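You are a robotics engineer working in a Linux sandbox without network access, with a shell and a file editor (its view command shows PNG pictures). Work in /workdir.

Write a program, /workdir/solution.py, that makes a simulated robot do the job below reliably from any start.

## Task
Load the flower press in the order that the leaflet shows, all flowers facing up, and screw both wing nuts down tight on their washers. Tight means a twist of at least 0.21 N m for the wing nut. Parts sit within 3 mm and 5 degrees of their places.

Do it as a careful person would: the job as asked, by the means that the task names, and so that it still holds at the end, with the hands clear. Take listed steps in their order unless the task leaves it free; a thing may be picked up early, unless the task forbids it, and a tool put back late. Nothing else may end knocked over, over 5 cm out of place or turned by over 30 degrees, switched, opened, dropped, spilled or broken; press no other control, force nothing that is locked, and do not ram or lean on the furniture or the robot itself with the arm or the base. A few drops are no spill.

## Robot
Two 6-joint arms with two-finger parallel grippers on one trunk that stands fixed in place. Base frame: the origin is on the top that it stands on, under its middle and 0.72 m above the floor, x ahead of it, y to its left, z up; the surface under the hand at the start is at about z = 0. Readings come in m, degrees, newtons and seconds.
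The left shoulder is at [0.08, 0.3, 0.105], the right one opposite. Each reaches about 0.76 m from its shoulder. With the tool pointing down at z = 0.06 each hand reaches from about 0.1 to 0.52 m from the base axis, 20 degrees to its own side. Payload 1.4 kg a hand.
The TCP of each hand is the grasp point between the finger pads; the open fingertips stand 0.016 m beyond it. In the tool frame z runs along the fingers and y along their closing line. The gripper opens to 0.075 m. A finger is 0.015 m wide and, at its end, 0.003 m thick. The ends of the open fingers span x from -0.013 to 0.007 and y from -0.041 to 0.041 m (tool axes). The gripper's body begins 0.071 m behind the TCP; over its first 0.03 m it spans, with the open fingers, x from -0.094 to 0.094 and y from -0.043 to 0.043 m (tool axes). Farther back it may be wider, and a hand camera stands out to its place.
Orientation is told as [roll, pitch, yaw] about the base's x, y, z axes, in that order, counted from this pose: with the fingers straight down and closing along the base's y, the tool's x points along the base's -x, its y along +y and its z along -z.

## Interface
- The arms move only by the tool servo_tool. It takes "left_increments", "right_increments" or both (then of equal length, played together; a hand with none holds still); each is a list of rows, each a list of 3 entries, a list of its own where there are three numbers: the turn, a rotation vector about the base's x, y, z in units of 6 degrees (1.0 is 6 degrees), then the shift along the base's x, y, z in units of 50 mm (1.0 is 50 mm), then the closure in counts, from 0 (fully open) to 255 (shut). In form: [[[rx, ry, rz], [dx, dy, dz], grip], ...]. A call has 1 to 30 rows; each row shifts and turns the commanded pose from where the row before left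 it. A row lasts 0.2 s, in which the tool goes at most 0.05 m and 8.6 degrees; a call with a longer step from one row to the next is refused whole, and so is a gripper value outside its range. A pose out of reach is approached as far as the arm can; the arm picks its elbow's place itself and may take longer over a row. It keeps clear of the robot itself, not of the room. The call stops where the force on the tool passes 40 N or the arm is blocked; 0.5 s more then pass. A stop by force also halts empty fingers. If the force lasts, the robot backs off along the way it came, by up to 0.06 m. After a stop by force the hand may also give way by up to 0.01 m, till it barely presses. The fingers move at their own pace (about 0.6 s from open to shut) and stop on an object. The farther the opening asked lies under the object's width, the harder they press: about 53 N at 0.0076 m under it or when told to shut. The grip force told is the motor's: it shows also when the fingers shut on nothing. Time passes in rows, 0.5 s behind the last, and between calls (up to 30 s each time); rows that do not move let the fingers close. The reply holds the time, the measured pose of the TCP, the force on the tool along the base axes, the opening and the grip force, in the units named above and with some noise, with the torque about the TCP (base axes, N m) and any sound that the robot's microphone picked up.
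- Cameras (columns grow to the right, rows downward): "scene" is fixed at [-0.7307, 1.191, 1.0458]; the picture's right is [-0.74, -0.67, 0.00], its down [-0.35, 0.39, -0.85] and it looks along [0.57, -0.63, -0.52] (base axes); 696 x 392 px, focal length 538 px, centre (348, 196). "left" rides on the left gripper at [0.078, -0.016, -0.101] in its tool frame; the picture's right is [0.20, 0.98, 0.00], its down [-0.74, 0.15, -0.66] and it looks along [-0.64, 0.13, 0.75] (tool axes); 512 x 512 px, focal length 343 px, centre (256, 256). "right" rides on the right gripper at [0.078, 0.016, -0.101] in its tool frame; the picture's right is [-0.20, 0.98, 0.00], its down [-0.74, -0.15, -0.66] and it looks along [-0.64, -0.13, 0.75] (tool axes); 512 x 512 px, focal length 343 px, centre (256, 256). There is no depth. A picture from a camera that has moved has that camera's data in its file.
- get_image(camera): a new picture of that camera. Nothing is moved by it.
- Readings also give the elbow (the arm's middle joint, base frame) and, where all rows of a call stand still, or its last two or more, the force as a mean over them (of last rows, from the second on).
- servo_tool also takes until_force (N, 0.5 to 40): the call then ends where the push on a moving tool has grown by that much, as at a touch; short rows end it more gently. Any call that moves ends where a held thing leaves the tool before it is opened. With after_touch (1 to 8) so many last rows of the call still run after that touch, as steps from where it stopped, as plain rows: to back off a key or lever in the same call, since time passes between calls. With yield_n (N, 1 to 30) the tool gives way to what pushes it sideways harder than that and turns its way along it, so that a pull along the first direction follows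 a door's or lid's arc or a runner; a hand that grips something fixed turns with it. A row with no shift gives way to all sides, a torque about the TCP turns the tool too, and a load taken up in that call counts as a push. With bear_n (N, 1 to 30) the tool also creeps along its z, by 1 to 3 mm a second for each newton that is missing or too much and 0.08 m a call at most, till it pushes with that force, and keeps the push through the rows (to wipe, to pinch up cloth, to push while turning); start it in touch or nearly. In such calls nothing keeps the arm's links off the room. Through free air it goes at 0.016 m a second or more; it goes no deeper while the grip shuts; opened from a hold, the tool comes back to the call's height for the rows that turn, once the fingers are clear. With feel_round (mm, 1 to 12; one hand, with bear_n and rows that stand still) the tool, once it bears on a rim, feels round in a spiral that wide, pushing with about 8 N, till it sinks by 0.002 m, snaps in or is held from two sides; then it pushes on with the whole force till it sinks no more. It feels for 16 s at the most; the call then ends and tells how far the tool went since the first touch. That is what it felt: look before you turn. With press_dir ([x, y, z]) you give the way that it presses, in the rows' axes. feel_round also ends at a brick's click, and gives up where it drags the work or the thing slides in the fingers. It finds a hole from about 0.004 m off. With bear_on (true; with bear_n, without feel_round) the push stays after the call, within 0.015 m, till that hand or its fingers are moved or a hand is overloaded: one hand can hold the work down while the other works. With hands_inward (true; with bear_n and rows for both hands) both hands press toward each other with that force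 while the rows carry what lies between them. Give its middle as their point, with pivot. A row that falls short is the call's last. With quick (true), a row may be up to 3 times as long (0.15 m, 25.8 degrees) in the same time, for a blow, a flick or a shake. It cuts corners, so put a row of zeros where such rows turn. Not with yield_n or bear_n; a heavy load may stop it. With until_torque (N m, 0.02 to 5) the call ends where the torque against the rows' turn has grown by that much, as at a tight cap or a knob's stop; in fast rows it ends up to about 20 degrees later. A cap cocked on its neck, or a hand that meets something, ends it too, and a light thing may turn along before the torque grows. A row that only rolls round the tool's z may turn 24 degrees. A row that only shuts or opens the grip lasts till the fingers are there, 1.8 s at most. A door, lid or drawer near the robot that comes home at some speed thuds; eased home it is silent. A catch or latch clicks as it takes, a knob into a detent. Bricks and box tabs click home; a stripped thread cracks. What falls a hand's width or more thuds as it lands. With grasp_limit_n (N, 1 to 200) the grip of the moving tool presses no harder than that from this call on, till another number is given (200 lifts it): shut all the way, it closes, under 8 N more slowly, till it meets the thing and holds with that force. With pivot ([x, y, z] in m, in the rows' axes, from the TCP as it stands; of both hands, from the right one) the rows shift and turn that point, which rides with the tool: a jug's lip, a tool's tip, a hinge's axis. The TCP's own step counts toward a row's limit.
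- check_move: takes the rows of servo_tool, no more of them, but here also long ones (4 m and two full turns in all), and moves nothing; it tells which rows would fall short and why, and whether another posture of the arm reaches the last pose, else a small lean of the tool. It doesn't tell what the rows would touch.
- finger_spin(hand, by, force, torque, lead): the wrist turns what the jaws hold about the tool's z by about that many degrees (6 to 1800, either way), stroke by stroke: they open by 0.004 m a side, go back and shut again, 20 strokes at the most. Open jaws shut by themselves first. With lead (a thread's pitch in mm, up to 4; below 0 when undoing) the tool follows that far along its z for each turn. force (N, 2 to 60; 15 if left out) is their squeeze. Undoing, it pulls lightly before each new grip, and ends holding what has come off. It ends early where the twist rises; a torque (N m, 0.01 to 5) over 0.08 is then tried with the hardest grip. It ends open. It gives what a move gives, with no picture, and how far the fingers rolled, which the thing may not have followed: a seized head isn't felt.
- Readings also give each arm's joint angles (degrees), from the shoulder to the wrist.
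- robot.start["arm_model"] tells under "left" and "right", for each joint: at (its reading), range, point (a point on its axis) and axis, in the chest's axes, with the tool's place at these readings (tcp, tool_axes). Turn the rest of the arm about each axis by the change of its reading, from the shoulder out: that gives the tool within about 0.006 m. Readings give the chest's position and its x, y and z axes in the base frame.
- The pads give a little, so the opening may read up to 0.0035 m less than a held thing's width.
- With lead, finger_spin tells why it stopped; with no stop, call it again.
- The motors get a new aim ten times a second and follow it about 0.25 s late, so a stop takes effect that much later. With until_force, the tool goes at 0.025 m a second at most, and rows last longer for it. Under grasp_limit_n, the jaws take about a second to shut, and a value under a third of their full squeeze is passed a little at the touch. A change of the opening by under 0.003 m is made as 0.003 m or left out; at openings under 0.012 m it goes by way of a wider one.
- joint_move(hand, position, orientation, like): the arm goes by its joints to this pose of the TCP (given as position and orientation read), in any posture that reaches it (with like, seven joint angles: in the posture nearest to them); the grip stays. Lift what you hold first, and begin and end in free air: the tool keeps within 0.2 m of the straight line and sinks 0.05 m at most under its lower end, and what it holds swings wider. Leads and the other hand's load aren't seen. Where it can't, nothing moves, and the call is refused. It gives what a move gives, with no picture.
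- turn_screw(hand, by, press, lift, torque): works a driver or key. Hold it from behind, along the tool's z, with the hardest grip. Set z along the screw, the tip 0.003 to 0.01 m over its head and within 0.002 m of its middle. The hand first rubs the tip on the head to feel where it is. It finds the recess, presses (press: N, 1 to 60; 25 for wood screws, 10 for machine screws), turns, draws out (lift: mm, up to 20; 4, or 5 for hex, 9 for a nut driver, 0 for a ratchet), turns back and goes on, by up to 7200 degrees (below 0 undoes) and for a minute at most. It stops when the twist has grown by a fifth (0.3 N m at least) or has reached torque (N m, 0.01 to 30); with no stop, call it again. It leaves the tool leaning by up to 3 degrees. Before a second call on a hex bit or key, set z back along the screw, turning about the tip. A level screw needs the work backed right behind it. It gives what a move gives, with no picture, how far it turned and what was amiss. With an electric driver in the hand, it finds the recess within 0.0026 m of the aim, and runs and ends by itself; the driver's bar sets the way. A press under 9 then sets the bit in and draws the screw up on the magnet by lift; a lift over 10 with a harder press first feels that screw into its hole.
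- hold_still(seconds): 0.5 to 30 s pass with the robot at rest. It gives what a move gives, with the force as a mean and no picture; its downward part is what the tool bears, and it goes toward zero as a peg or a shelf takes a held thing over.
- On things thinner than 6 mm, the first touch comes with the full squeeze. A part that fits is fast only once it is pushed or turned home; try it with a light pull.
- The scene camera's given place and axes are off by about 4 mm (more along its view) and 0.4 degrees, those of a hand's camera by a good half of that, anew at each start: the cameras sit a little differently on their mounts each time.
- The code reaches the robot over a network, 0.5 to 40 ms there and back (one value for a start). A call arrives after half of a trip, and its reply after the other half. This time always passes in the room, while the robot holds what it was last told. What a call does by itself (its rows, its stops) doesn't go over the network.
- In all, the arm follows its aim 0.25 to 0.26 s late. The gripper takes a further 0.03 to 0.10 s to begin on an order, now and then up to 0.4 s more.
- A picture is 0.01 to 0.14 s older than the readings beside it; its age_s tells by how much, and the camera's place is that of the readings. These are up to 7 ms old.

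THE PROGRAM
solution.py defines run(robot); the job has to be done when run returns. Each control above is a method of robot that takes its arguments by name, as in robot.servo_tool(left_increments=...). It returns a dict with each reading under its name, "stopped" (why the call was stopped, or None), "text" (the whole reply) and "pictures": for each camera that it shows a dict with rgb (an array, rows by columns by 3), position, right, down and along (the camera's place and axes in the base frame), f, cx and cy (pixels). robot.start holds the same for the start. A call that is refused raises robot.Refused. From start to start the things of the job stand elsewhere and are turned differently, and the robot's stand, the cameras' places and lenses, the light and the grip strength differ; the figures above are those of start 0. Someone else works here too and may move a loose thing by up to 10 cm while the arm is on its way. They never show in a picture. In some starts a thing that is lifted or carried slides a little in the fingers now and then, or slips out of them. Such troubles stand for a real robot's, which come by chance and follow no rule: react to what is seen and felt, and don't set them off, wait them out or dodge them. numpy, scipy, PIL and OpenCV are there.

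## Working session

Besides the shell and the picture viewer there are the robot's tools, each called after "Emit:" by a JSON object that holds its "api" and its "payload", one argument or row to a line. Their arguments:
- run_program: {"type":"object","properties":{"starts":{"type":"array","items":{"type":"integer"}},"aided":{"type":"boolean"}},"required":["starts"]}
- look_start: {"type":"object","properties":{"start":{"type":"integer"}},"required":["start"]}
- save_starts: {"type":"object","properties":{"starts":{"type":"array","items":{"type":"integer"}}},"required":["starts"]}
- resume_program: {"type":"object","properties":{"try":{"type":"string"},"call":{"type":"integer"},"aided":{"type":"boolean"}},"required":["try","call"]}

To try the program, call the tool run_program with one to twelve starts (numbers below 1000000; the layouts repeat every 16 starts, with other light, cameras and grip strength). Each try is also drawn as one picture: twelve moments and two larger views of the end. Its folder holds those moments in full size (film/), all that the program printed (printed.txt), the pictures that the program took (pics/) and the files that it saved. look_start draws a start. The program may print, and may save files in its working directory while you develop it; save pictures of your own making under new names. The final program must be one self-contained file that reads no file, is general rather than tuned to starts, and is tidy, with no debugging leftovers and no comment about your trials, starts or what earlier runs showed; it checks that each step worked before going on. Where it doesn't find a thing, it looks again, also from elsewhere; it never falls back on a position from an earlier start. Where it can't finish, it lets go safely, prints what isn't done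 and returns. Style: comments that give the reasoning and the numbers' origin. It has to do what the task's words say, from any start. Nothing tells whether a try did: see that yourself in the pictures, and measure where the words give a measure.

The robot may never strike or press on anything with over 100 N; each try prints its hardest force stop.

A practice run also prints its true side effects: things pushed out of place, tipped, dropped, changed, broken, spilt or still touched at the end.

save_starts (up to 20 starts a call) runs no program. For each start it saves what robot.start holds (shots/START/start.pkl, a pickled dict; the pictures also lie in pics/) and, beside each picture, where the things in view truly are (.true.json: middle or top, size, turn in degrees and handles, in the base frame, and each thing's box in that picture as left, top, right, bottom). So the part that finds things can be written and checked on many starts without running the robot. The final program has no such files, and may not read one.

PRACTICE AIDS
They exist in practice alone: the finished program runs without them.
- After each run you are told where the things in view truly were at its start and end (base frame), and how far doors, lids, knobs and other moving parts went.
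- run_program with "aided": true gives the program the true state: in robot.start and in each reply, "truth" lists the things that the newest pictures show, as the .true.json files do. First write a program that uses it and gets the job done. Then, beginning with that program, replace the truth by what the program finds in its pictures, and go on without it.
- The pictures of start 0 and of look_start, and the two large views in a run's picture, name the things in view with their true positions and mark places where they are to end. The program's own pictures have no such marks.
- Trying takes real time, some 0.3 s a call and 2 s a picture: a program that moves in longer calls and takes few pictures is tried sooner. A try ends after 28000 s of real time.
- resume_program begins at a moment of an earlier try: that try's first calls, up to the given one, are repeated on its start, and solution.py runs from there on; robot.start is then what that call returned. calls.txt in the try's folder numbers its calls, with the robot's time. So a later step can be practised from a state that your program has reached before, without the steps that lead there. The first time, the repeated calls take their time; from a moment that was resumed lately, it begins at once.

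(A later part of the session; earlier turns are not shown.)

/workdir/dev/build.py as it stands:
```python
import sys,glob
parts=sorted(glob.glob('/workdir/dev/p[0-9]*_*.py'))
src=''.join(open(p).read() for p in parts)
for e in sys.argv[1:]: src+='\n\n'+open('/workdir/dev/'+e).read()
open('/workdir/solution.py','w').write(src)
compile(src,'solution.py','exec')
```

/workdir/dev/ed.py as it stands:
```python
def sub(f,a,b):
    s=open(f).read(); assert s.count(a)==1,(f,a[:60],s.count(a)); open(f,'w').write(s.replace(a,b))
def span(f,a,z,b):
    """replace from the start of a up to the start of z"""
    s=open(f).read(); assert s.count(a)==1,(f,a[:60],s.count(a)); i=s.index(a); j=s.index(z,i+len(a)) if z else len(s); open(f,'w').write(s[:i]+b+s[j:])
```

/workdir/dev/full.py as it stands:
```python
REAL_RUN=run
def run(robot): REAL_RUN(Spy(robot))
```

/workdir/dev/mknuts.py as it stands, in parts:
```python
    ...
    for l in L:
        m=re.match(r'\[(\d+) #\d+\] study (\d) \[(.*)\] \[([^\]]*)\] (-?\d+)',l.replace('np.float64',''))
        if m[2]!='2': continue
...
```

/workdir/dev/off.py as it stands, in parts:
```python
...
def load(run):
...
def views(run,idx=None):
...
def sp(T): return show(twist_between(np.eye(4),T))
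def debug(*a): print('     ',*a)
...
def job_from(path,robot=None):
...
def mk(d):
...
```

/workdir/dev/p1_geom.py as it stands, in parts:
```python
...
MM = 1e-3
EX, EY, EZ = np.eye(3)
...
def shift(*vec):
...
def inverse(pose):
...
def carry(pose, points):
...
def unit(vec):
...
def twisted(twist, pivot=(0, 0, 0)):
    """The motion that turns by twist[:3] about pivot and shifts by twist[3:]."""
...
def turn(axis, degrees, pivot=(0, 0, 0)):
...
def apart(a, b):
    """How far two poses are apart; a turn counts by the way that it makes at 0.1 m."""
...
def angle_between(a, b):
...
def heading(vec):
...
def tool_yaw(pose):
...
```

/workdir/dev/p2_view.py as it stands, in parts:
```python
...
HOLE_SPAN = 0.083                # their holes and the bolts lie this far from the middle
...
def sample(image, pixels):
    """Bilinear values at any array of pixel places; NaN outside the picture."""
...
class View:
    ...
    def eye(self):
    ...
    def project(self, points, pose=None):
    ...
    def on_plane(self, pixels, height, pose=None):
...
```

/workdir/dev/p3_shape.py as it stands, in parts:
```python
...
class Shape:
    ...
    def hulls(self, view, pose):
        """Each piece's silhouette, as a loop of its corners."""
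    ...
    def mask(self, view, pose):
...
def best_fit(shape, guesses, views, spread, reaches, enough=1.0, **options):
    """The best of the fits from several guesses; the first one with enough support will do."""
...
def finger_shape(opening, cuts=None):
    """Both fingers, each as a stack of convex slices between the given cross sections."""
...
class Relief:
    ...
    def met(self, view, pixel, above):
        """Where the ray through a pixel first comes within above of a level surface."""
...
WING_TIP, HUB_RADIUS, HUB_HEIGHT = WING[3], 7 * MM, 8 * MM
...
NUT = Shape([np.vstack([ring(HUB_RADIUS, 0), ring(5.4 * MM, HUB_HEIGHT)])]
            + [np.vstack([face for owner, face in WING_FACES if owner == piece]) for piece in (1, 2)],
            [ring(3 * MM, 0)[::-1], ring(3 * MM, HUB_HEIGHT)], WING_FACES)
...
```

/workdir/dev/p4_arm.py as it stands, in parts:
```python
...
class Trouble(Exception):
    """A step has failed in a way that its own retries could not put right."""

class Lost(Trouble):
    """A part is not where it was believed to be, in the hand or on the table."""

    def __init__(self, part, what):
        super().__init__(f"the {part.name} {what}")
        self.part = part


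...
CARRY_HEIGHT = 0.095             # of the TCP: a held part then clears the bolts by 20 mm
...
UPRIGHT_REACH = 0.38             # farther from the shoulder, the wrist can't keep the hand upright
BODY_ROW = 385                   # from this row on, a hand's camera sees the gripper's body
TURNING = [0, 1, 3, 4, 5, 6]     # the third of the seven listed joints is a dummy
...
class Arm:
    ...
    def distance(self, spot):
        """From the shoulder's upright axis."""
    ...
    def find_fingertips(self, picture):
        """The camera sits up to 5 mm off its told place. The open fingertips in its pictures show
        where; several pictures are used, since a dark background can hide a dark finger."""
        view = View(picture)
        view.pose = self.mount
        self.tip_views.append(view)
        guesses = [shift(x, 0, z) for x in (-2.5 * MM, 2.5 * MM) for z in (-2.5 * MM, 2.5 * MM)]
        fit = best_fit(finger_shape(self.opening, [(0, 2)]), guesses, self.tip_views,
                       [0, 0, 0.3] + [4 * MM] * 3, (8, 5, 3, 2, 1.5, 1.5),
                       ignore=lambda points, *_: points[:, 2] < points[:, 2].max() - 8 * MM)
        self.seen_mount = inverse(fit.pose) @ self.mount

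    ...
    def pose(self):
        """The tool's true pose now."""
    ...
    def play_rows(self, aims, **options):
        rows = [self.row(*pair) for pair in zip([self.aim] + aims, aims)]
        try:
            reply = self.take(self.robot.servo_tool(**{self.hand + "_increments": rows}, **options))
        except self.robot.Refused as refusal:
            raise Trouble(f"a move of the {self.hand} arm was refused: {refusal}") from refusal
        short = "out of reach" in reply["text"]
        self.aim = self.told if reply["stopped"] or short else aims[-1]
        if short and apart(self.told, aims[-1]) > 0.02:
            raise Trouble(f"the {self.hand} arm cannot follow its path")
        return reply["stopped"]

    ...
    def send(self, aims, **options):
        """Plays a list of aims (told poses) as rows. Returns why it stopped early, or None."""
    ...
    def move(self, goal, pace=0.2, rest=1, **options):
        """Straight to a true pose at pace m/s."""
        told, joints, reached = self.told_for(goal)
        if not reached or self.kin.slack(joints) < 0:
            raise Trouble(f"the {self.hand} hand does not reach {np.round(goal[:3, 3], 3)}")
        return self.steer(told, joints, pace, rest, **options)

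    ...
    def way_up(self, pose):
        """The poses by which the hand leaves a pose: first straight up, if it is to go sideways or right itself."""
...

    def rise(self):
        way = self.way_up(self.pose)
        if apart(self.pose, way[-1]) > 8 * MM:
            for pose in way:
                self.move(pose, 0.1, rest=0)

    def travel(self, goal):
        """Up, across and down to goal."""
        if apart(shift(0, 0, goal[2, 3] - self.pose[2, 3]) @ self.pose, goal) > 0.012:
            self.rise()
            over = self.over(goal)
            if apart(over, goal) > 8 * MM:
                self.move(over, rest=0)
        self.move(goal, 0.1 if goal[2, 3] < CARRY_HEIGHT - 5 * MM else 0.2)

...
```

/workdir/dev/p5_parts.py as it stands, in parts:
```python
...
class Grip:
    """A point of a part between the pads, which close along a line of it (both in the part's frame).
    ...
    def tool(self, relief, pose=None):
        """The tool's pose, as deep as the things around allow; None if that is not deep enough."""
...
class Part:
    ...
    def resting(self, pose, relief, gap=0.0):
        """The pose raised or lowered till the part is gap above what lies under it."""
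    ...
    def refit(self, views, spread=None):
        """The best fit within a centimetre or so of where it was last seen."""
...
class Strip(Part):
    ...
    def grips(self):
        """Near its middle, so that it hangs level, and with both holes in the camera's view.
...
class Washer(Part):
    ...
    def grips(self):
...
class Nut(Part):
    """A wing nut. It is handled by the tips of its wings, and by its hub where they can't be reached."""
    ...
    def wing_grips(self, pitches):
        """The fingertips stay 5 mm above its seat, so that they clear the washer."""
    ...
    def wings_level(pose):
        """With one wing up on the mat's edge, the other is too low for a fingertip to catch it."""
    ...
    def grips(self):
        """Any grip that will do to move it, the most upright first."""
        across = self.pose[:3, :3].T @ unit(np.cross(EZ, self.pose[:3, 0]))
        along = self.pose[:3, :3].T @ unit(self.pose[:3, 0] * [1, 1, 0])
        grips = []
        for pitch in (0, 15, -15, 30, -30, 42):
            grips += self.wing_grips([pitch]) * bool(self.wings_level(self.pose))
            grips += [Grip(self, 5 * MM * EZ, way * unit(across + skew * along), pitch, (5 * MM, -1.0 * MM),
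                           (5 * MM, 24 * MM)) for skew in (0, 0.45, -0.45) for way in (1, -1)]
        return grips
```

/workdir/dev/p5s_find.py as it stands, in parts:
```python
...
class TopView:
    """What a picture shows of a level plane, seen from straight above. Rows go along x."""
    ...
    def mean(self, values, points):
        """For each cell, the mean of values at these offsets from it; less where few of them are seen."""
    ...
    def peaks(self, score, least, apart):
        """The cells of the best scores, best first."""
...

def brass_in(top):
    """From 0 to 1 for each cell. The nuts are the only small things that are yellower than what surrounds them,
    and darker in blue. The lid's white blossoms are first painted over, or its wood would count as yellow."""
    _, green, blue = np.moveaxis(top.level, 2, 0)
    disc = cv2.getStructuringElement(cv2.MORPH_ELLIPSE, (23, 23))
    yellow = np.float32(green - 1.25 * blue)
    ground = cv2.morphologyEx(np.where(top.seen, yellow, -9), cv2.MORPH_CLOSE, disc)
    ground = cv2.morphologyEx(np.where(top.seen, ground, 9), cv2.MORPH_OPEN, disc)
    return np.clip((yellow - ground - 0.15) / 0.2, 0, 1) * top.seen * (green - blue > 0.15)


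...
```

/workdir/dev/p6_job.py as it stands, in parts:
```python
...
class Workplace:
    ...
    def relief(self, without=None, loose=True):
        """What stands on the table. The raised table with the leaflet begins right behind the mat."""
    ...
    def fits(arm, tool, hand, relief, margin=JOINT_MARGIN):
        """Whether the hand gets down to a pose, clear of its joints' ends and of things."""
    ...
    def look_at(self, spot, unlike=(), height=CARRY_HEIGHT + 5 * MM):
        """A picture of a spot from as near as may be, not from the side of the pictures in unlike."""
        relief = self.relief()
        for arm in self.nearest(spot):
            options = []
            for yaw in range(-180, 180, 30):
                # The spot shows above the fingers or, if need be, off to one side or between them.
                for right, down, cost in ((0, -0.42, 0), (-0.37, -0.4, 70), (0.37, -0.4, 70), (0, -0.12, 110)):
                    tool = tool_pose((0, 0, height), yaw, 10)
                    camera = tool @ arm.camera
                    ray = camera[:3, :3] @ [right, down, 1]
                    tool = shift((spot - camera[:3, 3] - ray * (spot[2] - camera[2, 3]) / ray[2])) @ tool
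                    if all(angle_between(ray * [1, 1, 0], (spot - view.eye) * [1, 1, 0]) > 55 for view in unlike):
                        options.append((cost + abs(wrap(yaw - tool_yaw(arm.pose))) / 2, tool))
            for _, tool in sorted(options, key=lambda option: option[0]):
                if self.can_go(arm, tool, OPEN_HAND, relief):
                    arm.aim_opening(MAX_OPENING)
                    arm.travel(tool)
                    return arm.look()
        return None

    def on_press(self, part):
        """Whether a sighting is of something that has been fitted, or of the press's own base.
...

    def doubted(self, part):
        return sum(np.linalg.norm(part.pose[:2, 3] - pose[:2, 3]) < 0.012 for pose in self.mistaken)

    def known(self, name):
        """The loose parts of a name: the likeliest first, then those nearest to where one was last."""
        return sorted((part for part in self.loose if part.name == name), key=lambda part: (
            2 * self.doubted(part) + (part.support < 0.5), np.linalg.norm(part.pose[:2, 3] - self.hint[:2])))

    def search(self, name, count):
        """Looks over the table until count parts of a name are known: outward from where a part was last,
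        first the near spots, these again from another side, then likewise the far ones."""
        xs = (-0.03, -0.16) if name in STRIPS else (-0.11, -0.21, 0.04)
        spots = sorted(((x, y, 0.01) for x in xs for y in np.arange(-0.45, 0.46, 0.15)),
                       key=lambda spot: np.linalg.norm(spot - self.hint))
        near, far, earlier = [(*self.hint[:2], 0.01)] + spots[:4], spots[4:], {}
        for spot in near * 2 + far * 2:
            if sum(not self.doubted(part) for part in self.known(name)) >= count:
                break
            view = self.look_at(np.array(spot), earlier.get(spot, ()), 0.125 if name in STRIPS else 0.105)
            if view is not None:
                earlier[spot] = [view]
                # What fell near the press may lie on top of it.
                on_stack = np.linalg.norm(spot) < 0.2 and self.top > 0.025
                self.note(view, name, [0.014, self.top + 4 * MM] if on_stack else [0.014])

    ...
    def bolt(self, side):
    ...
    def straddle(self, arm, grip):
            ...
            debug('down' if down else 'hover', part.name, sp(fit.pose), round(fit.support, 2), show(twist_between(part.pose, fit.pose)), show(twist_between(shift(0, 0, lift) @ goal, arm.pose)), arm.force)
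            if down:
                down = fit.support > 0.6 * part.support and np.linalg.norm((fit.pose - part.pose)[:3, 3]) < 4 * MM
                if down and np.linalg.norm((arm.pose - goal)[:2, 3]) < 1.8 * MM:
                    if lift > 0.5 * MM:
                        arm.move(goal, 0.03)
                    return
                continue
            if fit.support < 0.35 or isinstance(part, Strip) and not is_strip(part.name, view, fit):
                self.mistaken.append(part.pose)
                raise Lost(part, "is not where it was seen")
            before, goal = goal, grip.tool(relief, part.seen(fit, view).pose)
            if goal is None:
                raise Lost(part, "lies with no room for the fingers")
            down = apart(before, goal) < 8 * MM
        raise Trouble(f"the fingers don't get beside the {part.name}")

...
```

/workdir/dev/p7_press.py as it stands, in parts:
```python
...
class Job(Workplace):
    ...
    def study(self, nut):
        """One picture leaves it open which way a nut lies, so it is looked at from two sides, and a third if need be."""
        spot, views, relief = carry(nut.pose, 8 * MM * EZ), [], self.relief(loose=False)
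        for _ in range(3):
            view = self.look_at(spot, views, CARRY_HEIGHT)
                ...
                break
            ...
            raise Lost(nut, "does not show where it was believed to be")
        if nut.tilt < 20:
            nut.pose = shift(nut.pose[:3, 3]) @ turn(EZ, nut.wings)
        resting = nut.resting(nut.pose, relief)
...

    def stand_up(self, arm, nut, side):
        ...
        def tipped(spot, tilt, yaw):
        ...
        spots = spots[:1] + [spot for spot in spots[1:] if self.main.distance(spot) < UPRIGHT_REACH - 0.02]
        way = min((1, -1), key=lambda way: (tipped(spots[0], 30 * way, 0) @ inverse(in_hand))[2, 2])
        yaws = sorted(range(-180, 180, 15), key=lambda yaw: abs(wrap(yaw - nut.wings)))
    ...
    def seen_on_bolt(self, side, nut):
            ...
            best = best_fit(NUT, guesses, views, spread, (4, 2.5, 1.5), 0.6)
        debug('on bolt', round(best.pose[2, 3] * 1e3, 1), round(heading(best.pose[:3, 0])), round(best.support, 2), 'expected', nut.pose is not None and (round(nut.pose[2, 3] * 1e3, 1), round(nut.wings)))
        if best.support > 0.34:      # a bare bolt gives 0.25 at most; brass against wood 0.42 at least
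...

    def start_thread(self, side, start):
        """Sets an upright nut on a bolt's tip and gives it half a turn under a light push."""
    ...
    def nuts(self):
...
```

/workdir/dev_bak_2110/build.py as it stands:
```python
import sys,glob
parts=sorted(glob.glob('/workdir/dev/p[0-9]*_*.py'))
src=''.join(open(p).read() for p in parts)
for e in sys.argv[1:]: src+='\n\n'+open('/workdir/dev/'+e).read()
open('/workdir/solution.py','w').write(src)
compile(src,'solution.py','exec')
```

```bash
cd /workdir/dev; cat > /tmp/ed2.py <<'E'
exec(open('/workdir/dev/ed.py').read())
span('p4_arm.py','        guesses = [shift(x, 0, z) for x in (-2.5','        self.seen_mount = inverse(fit.pose)','''        steps = np.arange(-5, 5.1, 2.5) * MM   # close enough for one of them to catch both fingers
        guesses = [shift(self.mount[:3, :3] @ [x, y, z]) for x in steps for y in steps for z in (-3.5 * MM, 3.5 * MM)]
        fit = best_fit(finger_shape(self.opening, [(0, 2)]), guesses, self.tip_views,
                       [0, 0, 0.3] + [5 * MM] * 3, (8, 5, 3, 2, 1.5, 1.5),
                       ignore=lambda points, *_: points[:, 2] < points[:, 2].max() - 8 * MM)
        debug('tips', sp(fit.pose), round(fit.support, 2))
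''')
E
python3 /tmp/ed2.py; cat mknuts.py; cat > mkbolt.py <<'E'
exec(open('/workdir/dev/off.py').read())
import re
out=[]
for r in sorted(glob.glob('/workdir/runs/0[23]*/debug.txt')):
    name=r.split('/')[3]; L=[l for l in open(r) if ' on bolt ' in l]
    if not L: continue
    try: log=load(name)
    except Exception: continue
    press=None
    rows=[]
    for l in open(r):
        m=re.match(r'\[(\d+) #\d+\] press \[([^\]]*)\] ([\d.]+)',l)
        if m and float(m[3])>.4: t=np.array(m[2].split(),float); press=twisted(np.r_[np.radians(t[:3]),t[3:]*MM])
        m=re.match(r'\[(\d+) #\d+\] on bolt ([\d.]+) (-?\d+) ([\d.]+) expected (.*)',l)
        if m and press is not None:
            d=log[int(m[1])]; b=min((carry(press,[s*HOLE_SPAN,0,0]) for s in(-1,1)),key=lambda b:np.linalg.norm(b[:2]-d['tool'][:2,3]))
            rows.append(dict(run=name,k=int(m[1]),d={k:v for k,v in d.items() if k!='truth'},bolt=b,z=float(m[2])*MM,wings=float(m[3]),support=float(m[4]),expected=m[5]))
    bare=[x for x in rows if x['expected']=='False' and x['support']<.3]; rest=[x for x in rows if x not in bare] if 0 else [x for x in rows if not any(x is y for y in bare)]
    out+=bare+sorted(rest,key=lambda x:x['support'])[:4]
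pickle.dump(out,open('/tmp/bolt.pkl','wb')); print(len(out))
E
python3 mkbolt.py; cat > /tmp/f.py <<'E'
exec(open('/workdir/dev/off.py').read())
S=pickle.load(open('/tmp/bolt.pkl','rb'))
def cover(view,pose):
    top=TopView(view,pose[2,3]+8*MM,MM,0.3); brass=brass_in(top)
    inside=sample(np.float32(NUT.mask(view,pose)),view.project(top.spots))>.5
    return brass[inside&top.seen].mean(), (inside&top.seen).sum()
R=[]
for s in S:
    v=mk(s['d']); pose=shift(s['bolt'][:2],s['z'])@turn(EZ,s['wings'])
    R.append((s['support'],*cover(v,pose),s['run'],s['k'],s['expected']))
for r in sorted(R)[::1]:
    if r[0]<.42 or r[1]<.6: print(r[0],round(r[1],2),*r[2:])
E
python3 /tmp/f.py | awk '{printf "%s ; ", $0} NR%3==0{print ""}' | sed 's/_start/_/g; s/np.float64//g'
```

```text
exec(open('/workdir/dev/off.py').read())
import re,os
out=[]
for d in sorted(glob.glob('/workdir/runs/03[0-9]_*')):
    run=os.path.basename(d); L=[l for l in open(d+'/debug.txt') if re.match(r'\[\d+ #\d+\] study ',l)]
    if not L: continue
    log=load(run); ck=glob.glob(d+'/ck_washers.pkl') or glob.glob('/workdir/runs/027_'+run[4:]+'/ck_washers.pkl')
    for l in L:
        m=re.match(r'\[(\d+) #\d+\] study (\d) \[(.*)\] \[([^\]]*)\] (-?\d+)',l.replace('np.float64',''))
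        if m[2]!='2': continue
        k=int(m[1]); out.append(dict(run=run,k=k,old=m[3],pos=np.array(m[4].split(),float)*MM,ck=ck[0],d=[{a:b for a,b in log[j].items() if a!='truth'} for j in (k-1,k)]))
pickle.dump(out,open('/tmp/nuts.pkl','wb')); print(len(out))
49
0.14 0.0 302 032_118 190 False ; 0.15 0.0 255 032_112 211 False ; 0.16 0.0 249 032_118 255 False ; 
0.16 0.0 253 032_118 131 False ; 0.16 0.0 265 032_112 126 False ; 0.16 0.0 265 032_118 238 False ; 
0.17 0.0 251 032_112 108 False ; 0.17 0.0 254 032_118 114 False ; 0.17 0.0 263 032_112 142 False ; 
0.17 0.0 291 032_112 244 False ; 0.18 0.0 250 032_117 99 False ; 0.18 0.0 255 032_118 94 False ; 
0.18 0.0 261 032_113 91 False ; 0.18 0.0 316 032_117 89 False ; 0.19 0.0 261 032_112 163 False ; 
0.2 0.0 250 032_120 170 False ; 0.2 0.0 258 031_116 120 False ; 0.21 0.0 268 032_120 95 False ; 
0.21 0.0 277 032_115 91 False ; 0.22 0.0 240 032_115 119 False ; 0.22 0.0 252 032_114 119 False ; 
0.22 0.0 257 032_113 117 False ; 0.22 0.0 258 032_120 216 False ; 0.23 0.0 258 032_120 105 False ; 
0.23 0.0 261 032_114 93 False ; 0.23 0.0 263 032_120 119 False ; 0.23 0.0 279 032_114 129 False ; 
0.23 0.0 310 032_114 137 False ; 0.24 0.0 270 032_114 122 False ; 0.24 0.0 274 031_116 154 False ; 
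0.24 0.0 289 032_114 150 False ; 0.24 0.0 289 032_114 158 False ; 0.26 0.0 258 032_120 136 False ; 
0.31 0.57 322 032_113 153 ((51.2), 9) ; 0.32 0.57 323 032_113 156 ((51.2), 9) ; 0.32 0.58 323 032_113 154 ((51.2), 9) ; 
0.33 0.55 319 032_113 155 ((51.2), 9) ; 0.39 0.66 271 032_115 154 ((51.3), 128) ; 0.4 0.7 262 031_116 189 ((50.8), 136) ; 
0.43 0.53 251 032_115 152 ((51.4), -80) ; 0.44 0.55 248 032_115 149 ((53.2), 99) ; 0.45 0.56 260 032_115 142 ((56.0), -8) ; 
0.46 0.25 307 032_114 110 ((55.8), -21) ; 0.47 0.33 306 032_114 117 ((51.6), 159) ; 0.47 0.53 295 031_116 144 ((55.0), 159) ; 
0.48 0.39 316 032_114 116 ((52.9), -20) ; 0.51 0.3 317 032_114 111 ((54.4), 159) ; 
```

```bash
cd /workdir/dev; cat > /tmp/ed3.py <<'E'
exec(open('/workdir/dev/ed.py').read())
span('p5s_find.py','def brass_in(top):',None,'''class Brass(TopView):
    """Where a picture shows brass, from 0 to 1. The nuts are the only small things that are yellower than
    what surrounds them. The lid's white blossoms are first painted over, or its wood would count as yellow."""

    def __init__(self, view, height):
        super().__init__(view, height, MM, 0.3)
        _, green, blue = np.moveaxis(self.level, 2, 0)
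        disc = cv2.getStructuringElement(cv2.MORPH_ELLIPSE, (23, 23))
        yellow = np.float32(green - 1.25 * blue)
        ground = cv2.morphologyEx(np.where(self.seen, yellow, -9), cv2.MORPH_CLOSE, disc)
        ground = cv2.morphologyEx(np.where(self.seen, ground, 9), cv2.MORPH_OPEN, disc)
        self.amount = np.clip((yellow - ground - 0.15) / 0.2, 0, 1) * self.seen * (green - blue > 0.15)
        self.view, self.height = view, height

    def around(self, spot):
        """The 71 by 71 cells about a spot."""
        row, col = (spot[:2] - self.spots[0, 0, :2]) / self.cell
        return cv2.getRectSubPix(self.amount, (71, 71), (col, row))

    def silhouette(self, pose, spot, size):
        """The cells about a spot that a nut at this pose would cover."""
        out = np.zeros((size, size), np.float32)
        for loop in NUT.hulls(self.view, pose):
            cells = (self.view.on_plane(self.view.project(loop), self.height) - spot)[:, 1::-1] / self.cell
            cv2.fillConvexPoly(out, np.round(cells + size // 2).astype(np.int32), 1)
        return out

    def share(self, pose):
        """How much of a nut's silhouette is brass."""
        spot = self.view.on_plane(self.view.project(carry(pose, HUB_HEIGHT * EZ)), self.height)
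        return np.average(self.around(spot), weights=self.silhouette(pose, spot, 71) + 1e-9)


def find_nuts(view, relief, height, views=None, around=None):
    """The wing nuts in a picture, or those around one spot, each fitted to all of views."""
    brass = Brass(view, height)
    score = cv2.GaussianBlur(brass.amount, (0, 0), 7)
    if around is not None:
        score *= np.linalg.norm(brass.spots - around, axis=-1) < 0.025
    found = []
    for cell in brass.peaks(score, 0.18, 0.012)[:6]:
        nut, spot = Nut(), brass.spots[cell]
        middle, near, matches = relief.met(view, view.project(spot), 7 * MM), brass.around(spot), []
        for tilt in (0,) + Nut.TILTS:
            for yaw in range(0, 360 if tilt else 180, 15):
                pose = nut.resting(shift(middle) @ turn(EZ, yaw) @ turn(EX, tilt) @ shift(0, 0, -HUB_HEIGHT), relief)
                shadow = brass.silhouette(pose, spot, 49)
                overlap = 2 * cv2.matchTemplate(near, shadow, cv2.TM_CCORR) / (shadow.sum() + near.sum())
                step = np.array(np.unravel_index(overlap.argmax(), overlap.shape)) - len(overlap) // 2
                scale = (view.eye[2] - middle[2]) / (view.eye[2] - height)
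                matches.append((overlap.max(), shift(step * MM * scale, 0) @ pose))
        matches.sort(key=lambda match: -match[0])
        if matches[0][0] > (0.5 if around is None else 0.3):
            fit = best_fit(NUT, [pose for _, pose in matches[:8 if around is None else 20]], views or [view],
                           nut.ROUGH, nut.reaches)
            # Where edges are many, a wrong fit can have this much support, but then it does not cover brass.
            if fit.support > (0.36 if around is None else 0.3) and brass.share(fit.pose) > 0.4:
                found.append(nut.seen(fit, view))
    return found
''')
span('p7_press.py','        spot, views, relief = carry(nut.pose, 8 * MM * EZ)','        if nut.tilt < 20:\n            nut.pose = shift','''        spot, views, relief = carry(nut.pose, HUB_HEIGHT * EZ), [], self.relief(loose=False)
        best = None
        while len(views) < 3 and (best is None or best.support < 0.5):
            view = self.look_at(spot, views, CARRY_HEIGHT)
            if view is None:
                break
            views.append(view)
            if len(views) > 1:
                found = [other for view in views for other in find_nuts(view, relief, spot[2], views, spot)]
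                again = nut.refit(views, nut.ROUGH)
                if again.support > 0.45:
                    found.append(Nut().seen(again, view))
                best = max(found, key=lambda other: other.support, default=best)
                debug('study', len(views), [(round(o.tilt), round(float(o.support), 2)) for o in found], sp((best or nut).pose)[3:], round((best or nut).wings))
        if best is None:
            self.mistaken.append(shift(spot))
            raise Lost(nut, "does not show where it was believed to be")
        nut.pose, nut.support = best.pose, best.support
''')
span('p7_press.py',"        debug('on bolt'",'    def start_thread','''        # A bare bolt has up to 0.26 of support and no brass. A nut has 0.3 and a quarter at least, in deep shadow.
        brass = Brass(views[0], best.pose[2, 3] + HUB_HEIGHT).share(best.pose)
        debug('on bolt', round(best.pose[2, 3] * 1e3, 1), round(heading(best.pose[:3, 0])), round(best.support, 2), 'expected', nut.pose is not None and (round(nut.pose[2, 3] * 1e3, 1), round(nut.wings)), round(brass, 2))
        seen = best.support > (0.25 if brass > 0.12 else 0.4)
        if seen:
            nut.pose = best.pose
        return seen

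''')
sub('p6_job.py','if fit.support < 0.35 or isinstance','if fit.support < min(0.35, 0.7 * part.support) or isinstance')
span('p5_parts.py','        grips = []\n        for pitch in (0, 15, -15, 30, -30, 42):',None,'''        for pitch in sorted(range(-35, 46, 5), key=abs):
            yield from self.wing_grips([pitch]) * bool(self.wings_level(self.pose))
            yield from (Grip(self, 5 * MM * EZ, way * unit(across + skew * along), pitch, (5 * MM, -1.0 * MM),
                             (5 * MM, 24 * MM)) for skew in (0, 0.2, -0.2, 0.4, -0.4, 0.6, -0.6) for way in (1, -1))
''')
E
python3 /tmp/ed3.py; cat > /tmp/g.py <<'E'
exec(open('/workdir/dev/off.py').read())
S=pickle.load(open('/tmp/nuts.pkl','rb'))
for s in S:
    job=job_from(s['ck']); job.loose=[]; relief=job.relief(loose=False); vs=[mk(d) for d in s['d']]; spot=s['pos']+[0,0,.004]
    f=[(round(o.tilt),round(float(o.support),2),round(float(Brass(v,spot[2]).share(o.pose)),2)) for v in vs for o in find_nuts(v,relief,spot[2],vs,spot)]
    print(s['run'][:3]+s['run'][9:],s['k'],(s['pos']*1e3).round().astype(int),f)
E
python3 /tmp/g.py | tr -d ',' | sed 's/  */ /g'
```

```text
030110 3 [-136 47 8] [(97 0.57 0.83) (97 0.57 0.77)]
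030110 7 [-83 98 15] [(118 0.67 0.46) (118 0.67 0.71) (114 0.67 0.74)]
030110 11 [-55 55 15] [(117 0.72 0.67) (117 0.72 0.89)]
030110 16 [ -1 -33 49] [(1 0.49 0.69) (1 0.5 0.44)]
030110 38 [ -86 -106 15] [(119 0.73 0.98) (118 0.73 0.66)]
030110 43 [-86 36 15] [(120 0.71 0.93) (120 0.72 0.64)]
030110 48 [ 2 38 50] [(1 0.53 0.79) (1 0.53 0.55)]
031116 123 [-122 7 14] [(147 0.52 0.73) (147 0.52 0.93)]
031116 127 [-84 42 13] [(99 0.64 0.89)]
031116 131 [ -87 -106 15] [(118 0.72 0.76) (118 0.72 0.67)]
031116 136 [ -3 -34 49] [(1 0.51 0.72) (1 0.51 0.59)]
031116 156 [-128 96 9] [(118 0.59 0.88) (132 0.33 0.48)]
031116 160 [-88 37 15] [(120 0.66 0.84) (120 0.66 0.91)]
031116 165 [-3 37 50] [(1 0.52 0.77) (1 0.52 0.68)]
032112 111 [-207 74 9] [(118 0.6 0.88) (118 0.6 0.93)]
032112 115 [-91 37 13] [(100 0.59 0.88) (101 0.59 0.9)]
032112 119 [-86 103 15] [(118 0.67 0.89) (118 0.67 0.71)]
032112 124 [ -1 -39 49] [(2 0.39 0.45) (2 0.39 0.66)]
032112 144 [-193 -22 9] [(119 0.51 0.95) (119 0.51 0.9)]
032112 209 [ 1 -39 60] [(1 0.34 0.65)]
032113 94 [-210 2 8] [(118 0.64 0.94) (117 0.65 0.48)]
032113 99 [ -1 -36 50] [(1 0.51 0.6) (1 0.51 0.63)]
032113 119 [-180 103 9] [(118 0.63 0.97) (118 0.63 0.95)]
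032113 123 [-85 41 15] [(119 0.69 0.9) (119 0.69 0.87)]
032113 128 [-85 103 14] [(117 0.73 0.9) (117 0.73 0.63)]
032113 133 [-1 39 50] [(2 0.56 0.8) (2 0.56 0.65)]
032114 96 [-81 13 15] [(118 0.57 0.85) (118 0.57 0.87)]
032114 101 [ 4 -38 50] [(1 0.51 0.6)]
032114 121 [-192 -34 9] [(118 0.62 0.93)]
032114 127 [ 48 -133 18] []
032114 135 [ -21 -106 28] []
032114 149 [ 74 -105 13] []
032114 156 [ -28 -108 52] [(1 0.53 0.57) (0 0.53 0.57)]
032114 200 [-192 -34 9] [(119 0.61 0.6) (119 0.61 0.92)]
032115 94 [-201 64 9] [(116 0.64 0.87) (116 0.64 0.87)]
032115 99 [ 0 -40 49] [(1 0.48 0.71) (1 0.48 0.7)]
032115 122 [-117 83 16] [(136 0.53 0.83) (137 0.53 0.87)]
032115 126 [-79 36 13] [(99 0.61 0.43) (99 0.61 0.88)]
032115 130 [-91 69 15] [(118 0.5 0.91) (118 0.51 0.93)]
032115 135 [ 1 38 50] [(1 0.48 0.77) (1 0.48 0.6)]
032117 92 [-186 37 9] [(119 0.59 0.88) (119 0.58 0.94)]
032117 97 [ 0 -31 48] [(1 0.4 0.66) (1 0.4 0.64)]
032117 104 [-154 102 9] [(118 0.53 0.9) (118 0.53 0.95)]
032117 109 [-86 36 15] [(121 0.6 0.87) (122 0.6 0.84)]
032118 98 [-69 75 15] [(119 0.44 0.81) (119 0.44 0.87)]
032118 103 [-106 -148 13] [(100 0.53 0.8) (100 0.53 0.83)]
032118 107 [-92 105 14] [(117 0.61 0.94) (117 0.61 0.64)]
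032118 112 [ -1 -40 49] [(0 0.43 0.41) (0 0.43 0.63)]
032118 133 [-178 -56 10] [(124 0.48 0.9) (124 0.48 0.75)]
032118 139 [-91 34 16] [(122 0.55 0.85) (122 0.54 0.86)]
032118 188 [ 2 -41 58] [(17 0.31 0.75)]
032118 236 [ 7 -40 48] [(16 0.41 0.6) (17 0.41 0.78)]
032120 98 [-163 -88 9] [(118 0.59 0.89) (116 0.59 0.87)]
032120 103 [ -6 -37 50] [(1 0.5 0.47) (1 0.5 0.59)]
032120 112 [-204 30 9] [(119 0.58 0.84) (119 0.58 0.92)]
032120 117 [ -21 -101 25] []
032120 168 [-35 -55 51] [(4 0.33 0.57) (134 0.32 0.68)]
032120 214 [-29 -86 32] []
032120 260 [ 0 -44 57] [(100 0.43 0.56) (2 0.42 0.59) (101 0.43 0.62)]
```

```bash
cd /workdir/dev; cat > /tmp/ed4.py <<'E'
exec(open('/workdir/dev/ed.py').read())
sub('p4_arm.py','''class Lost(Trouble):''','''class OutOfReach(Trouble):
    """An arm's joints, or the robot's own body, bar a move."""


class Lost(Trouble):''')
sub('p4_arm.py','raise Trouble(f"the {self.hand} arm cannot follow its path")','raise OutOfReach(f"the {self.hand} arm cannot follow its path")')
sub('p4_arm.py','raise Trouble(f"the {self.hand} hand does not reach','raise OutOfReach(f"the {self.hand} hand does not reach')
span('p4_arm.py','    def rise(self):','    def travel(self, goal):','''    def rise(self, tries=5):
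        way = self.way_up(self.pose)
        try:
            for pose in way if apart(self.pose, way[-1]) > 8 * MM else ():
                self.move(pose, 0.1, rest=0)
        except OutOfReach:
            if not tries:
                raise
            debug('EASING')
            # Stretched or folded too far for the straight way, it first eases toward the middle of its reach.
            out = (self.told[:3, 3] - self.kin.points[0]) * [1, 1, 0]
            self.send([shift(0.01 * unit(out * (0.25 - np.linalg.norm(out))) + 5 * MM * EZ) @ self.told] * 2)
            self.rise(tries - 1)

''')
sub('p6_job.py','''                    if all(angle_between(ray * [1, 1, 0], (spot - view.eye) * [1, 1, 0]) > 55 for view in unlike):
''','''                    if arm.distance(tool[:3, 3]) > FOLDED_REACH and all(
                            angle_between(ray * [1, 1, 0], (spot - view.eye) * [1, 1, 0]) > 55 for view in unlike):
''')
sub('p4_arm.py','''BODY_ROW = 385''','''FOLDED_REACH = 0.15              # nearer to it, the hand's camera may meet the upper arm
BODY_ROW = 385''')
sub('p7_press.py','''                found = [other for view in views for other in find_nuts(view, relief, spot[2], views, spot)]
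''','''                found = [other for view in views for other in find_nuts(view, relief, spot[2], views, spot)
                         if not self.on_press(other)]
''')
sub('p7_press.py','''        way = min((1, -1), key=lambda way: (tipped(spots[0]''','''        # Where a nut was lost from sight, it may still stand.
        spots = [spot for spot in spots if not self.doubted(shift(spot))] or spots
        way = min((1, -1), key=lambda way: (tipped(spots[0]''')
sub('p6_job.py','''    def doubted(self, part):
        return sum(np.linalg.norm(part.pose[:2, 3] - pose[:2, 3]) < 0.012 for pose in self.mistaken)''','''    def doubted(self, pose):
        return sum(np.linalg.norm(pose[:2, 3] - other[:2, 3]) < 0.012 for other in self.mistaken)''')
sub('p6_job.py','2 * self.doubted(part) +','2 * self.doubted(part.pose) +')
sub('p6_job.py','sum(not self.doubted(part) for','sum(not self.doubted(part.pose) for')
E
python3 /tmp/ed4.py; python3 /tmp/c.py 2>&1 | head -n 40 | awk '$5>3 && $6>-0.1 && $7>3' | head -n 20; python3 - <<'E'
exec(open('/workdir/dev/off.py').read())
import time
job=job_from('/workdir/runs/032_start114/ck_nut.pkl')
nut=Nut(); nut.pose=twisted(np.r_[np.radians([115.59,-26.53,-18.88]),-.19182,-.03404,.0089]); job.loose=[nut]
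relief=job.relief(without=nut)
for a in job.arms:
    t=time.time(); print(a.hand,[(g.exact,g.pitch,round(tool_yaw(g.tool(relief)))) for g in nut.grips() if job.fits(a,g.tool(relief),g.hand,relief)],time.time()-t)
E
```

```text
left False -25 -16 27 0.0 13
left False -25 -5 32 0.0 15
left False -25 4 37 0.0 17
right False -25 -16 36 0.0 18
right False -25 -5 35 0.0 15
right False -25 4 30 0.0 13
right False 35 -207 44 0.0 19
right False 35 -196 30 0.0 11
right False 40 -218 44 0.0 26
True -25 63 -45.2 [ 5.5 24.6 16. ] [-222.54  -39.33    0.06]
left [(False, -25, -16), (False, -25, -5), (False, -25, 4)] 0.6254940032958984
right [(False, -25, -16), (False, -25, -5), (False, -25, 4), (False, 30, -185), (False, 35, -207), (False, 35, -196), (False, 35, -185), (False, 40, -218)] 0.6463220119476318
```

```bash
cd /workdir/dev; python3 build.py dbg.py full.py; python3 -m pyflakes ../solution.py 2>/dev/null | head
```

```text
(no output)
```

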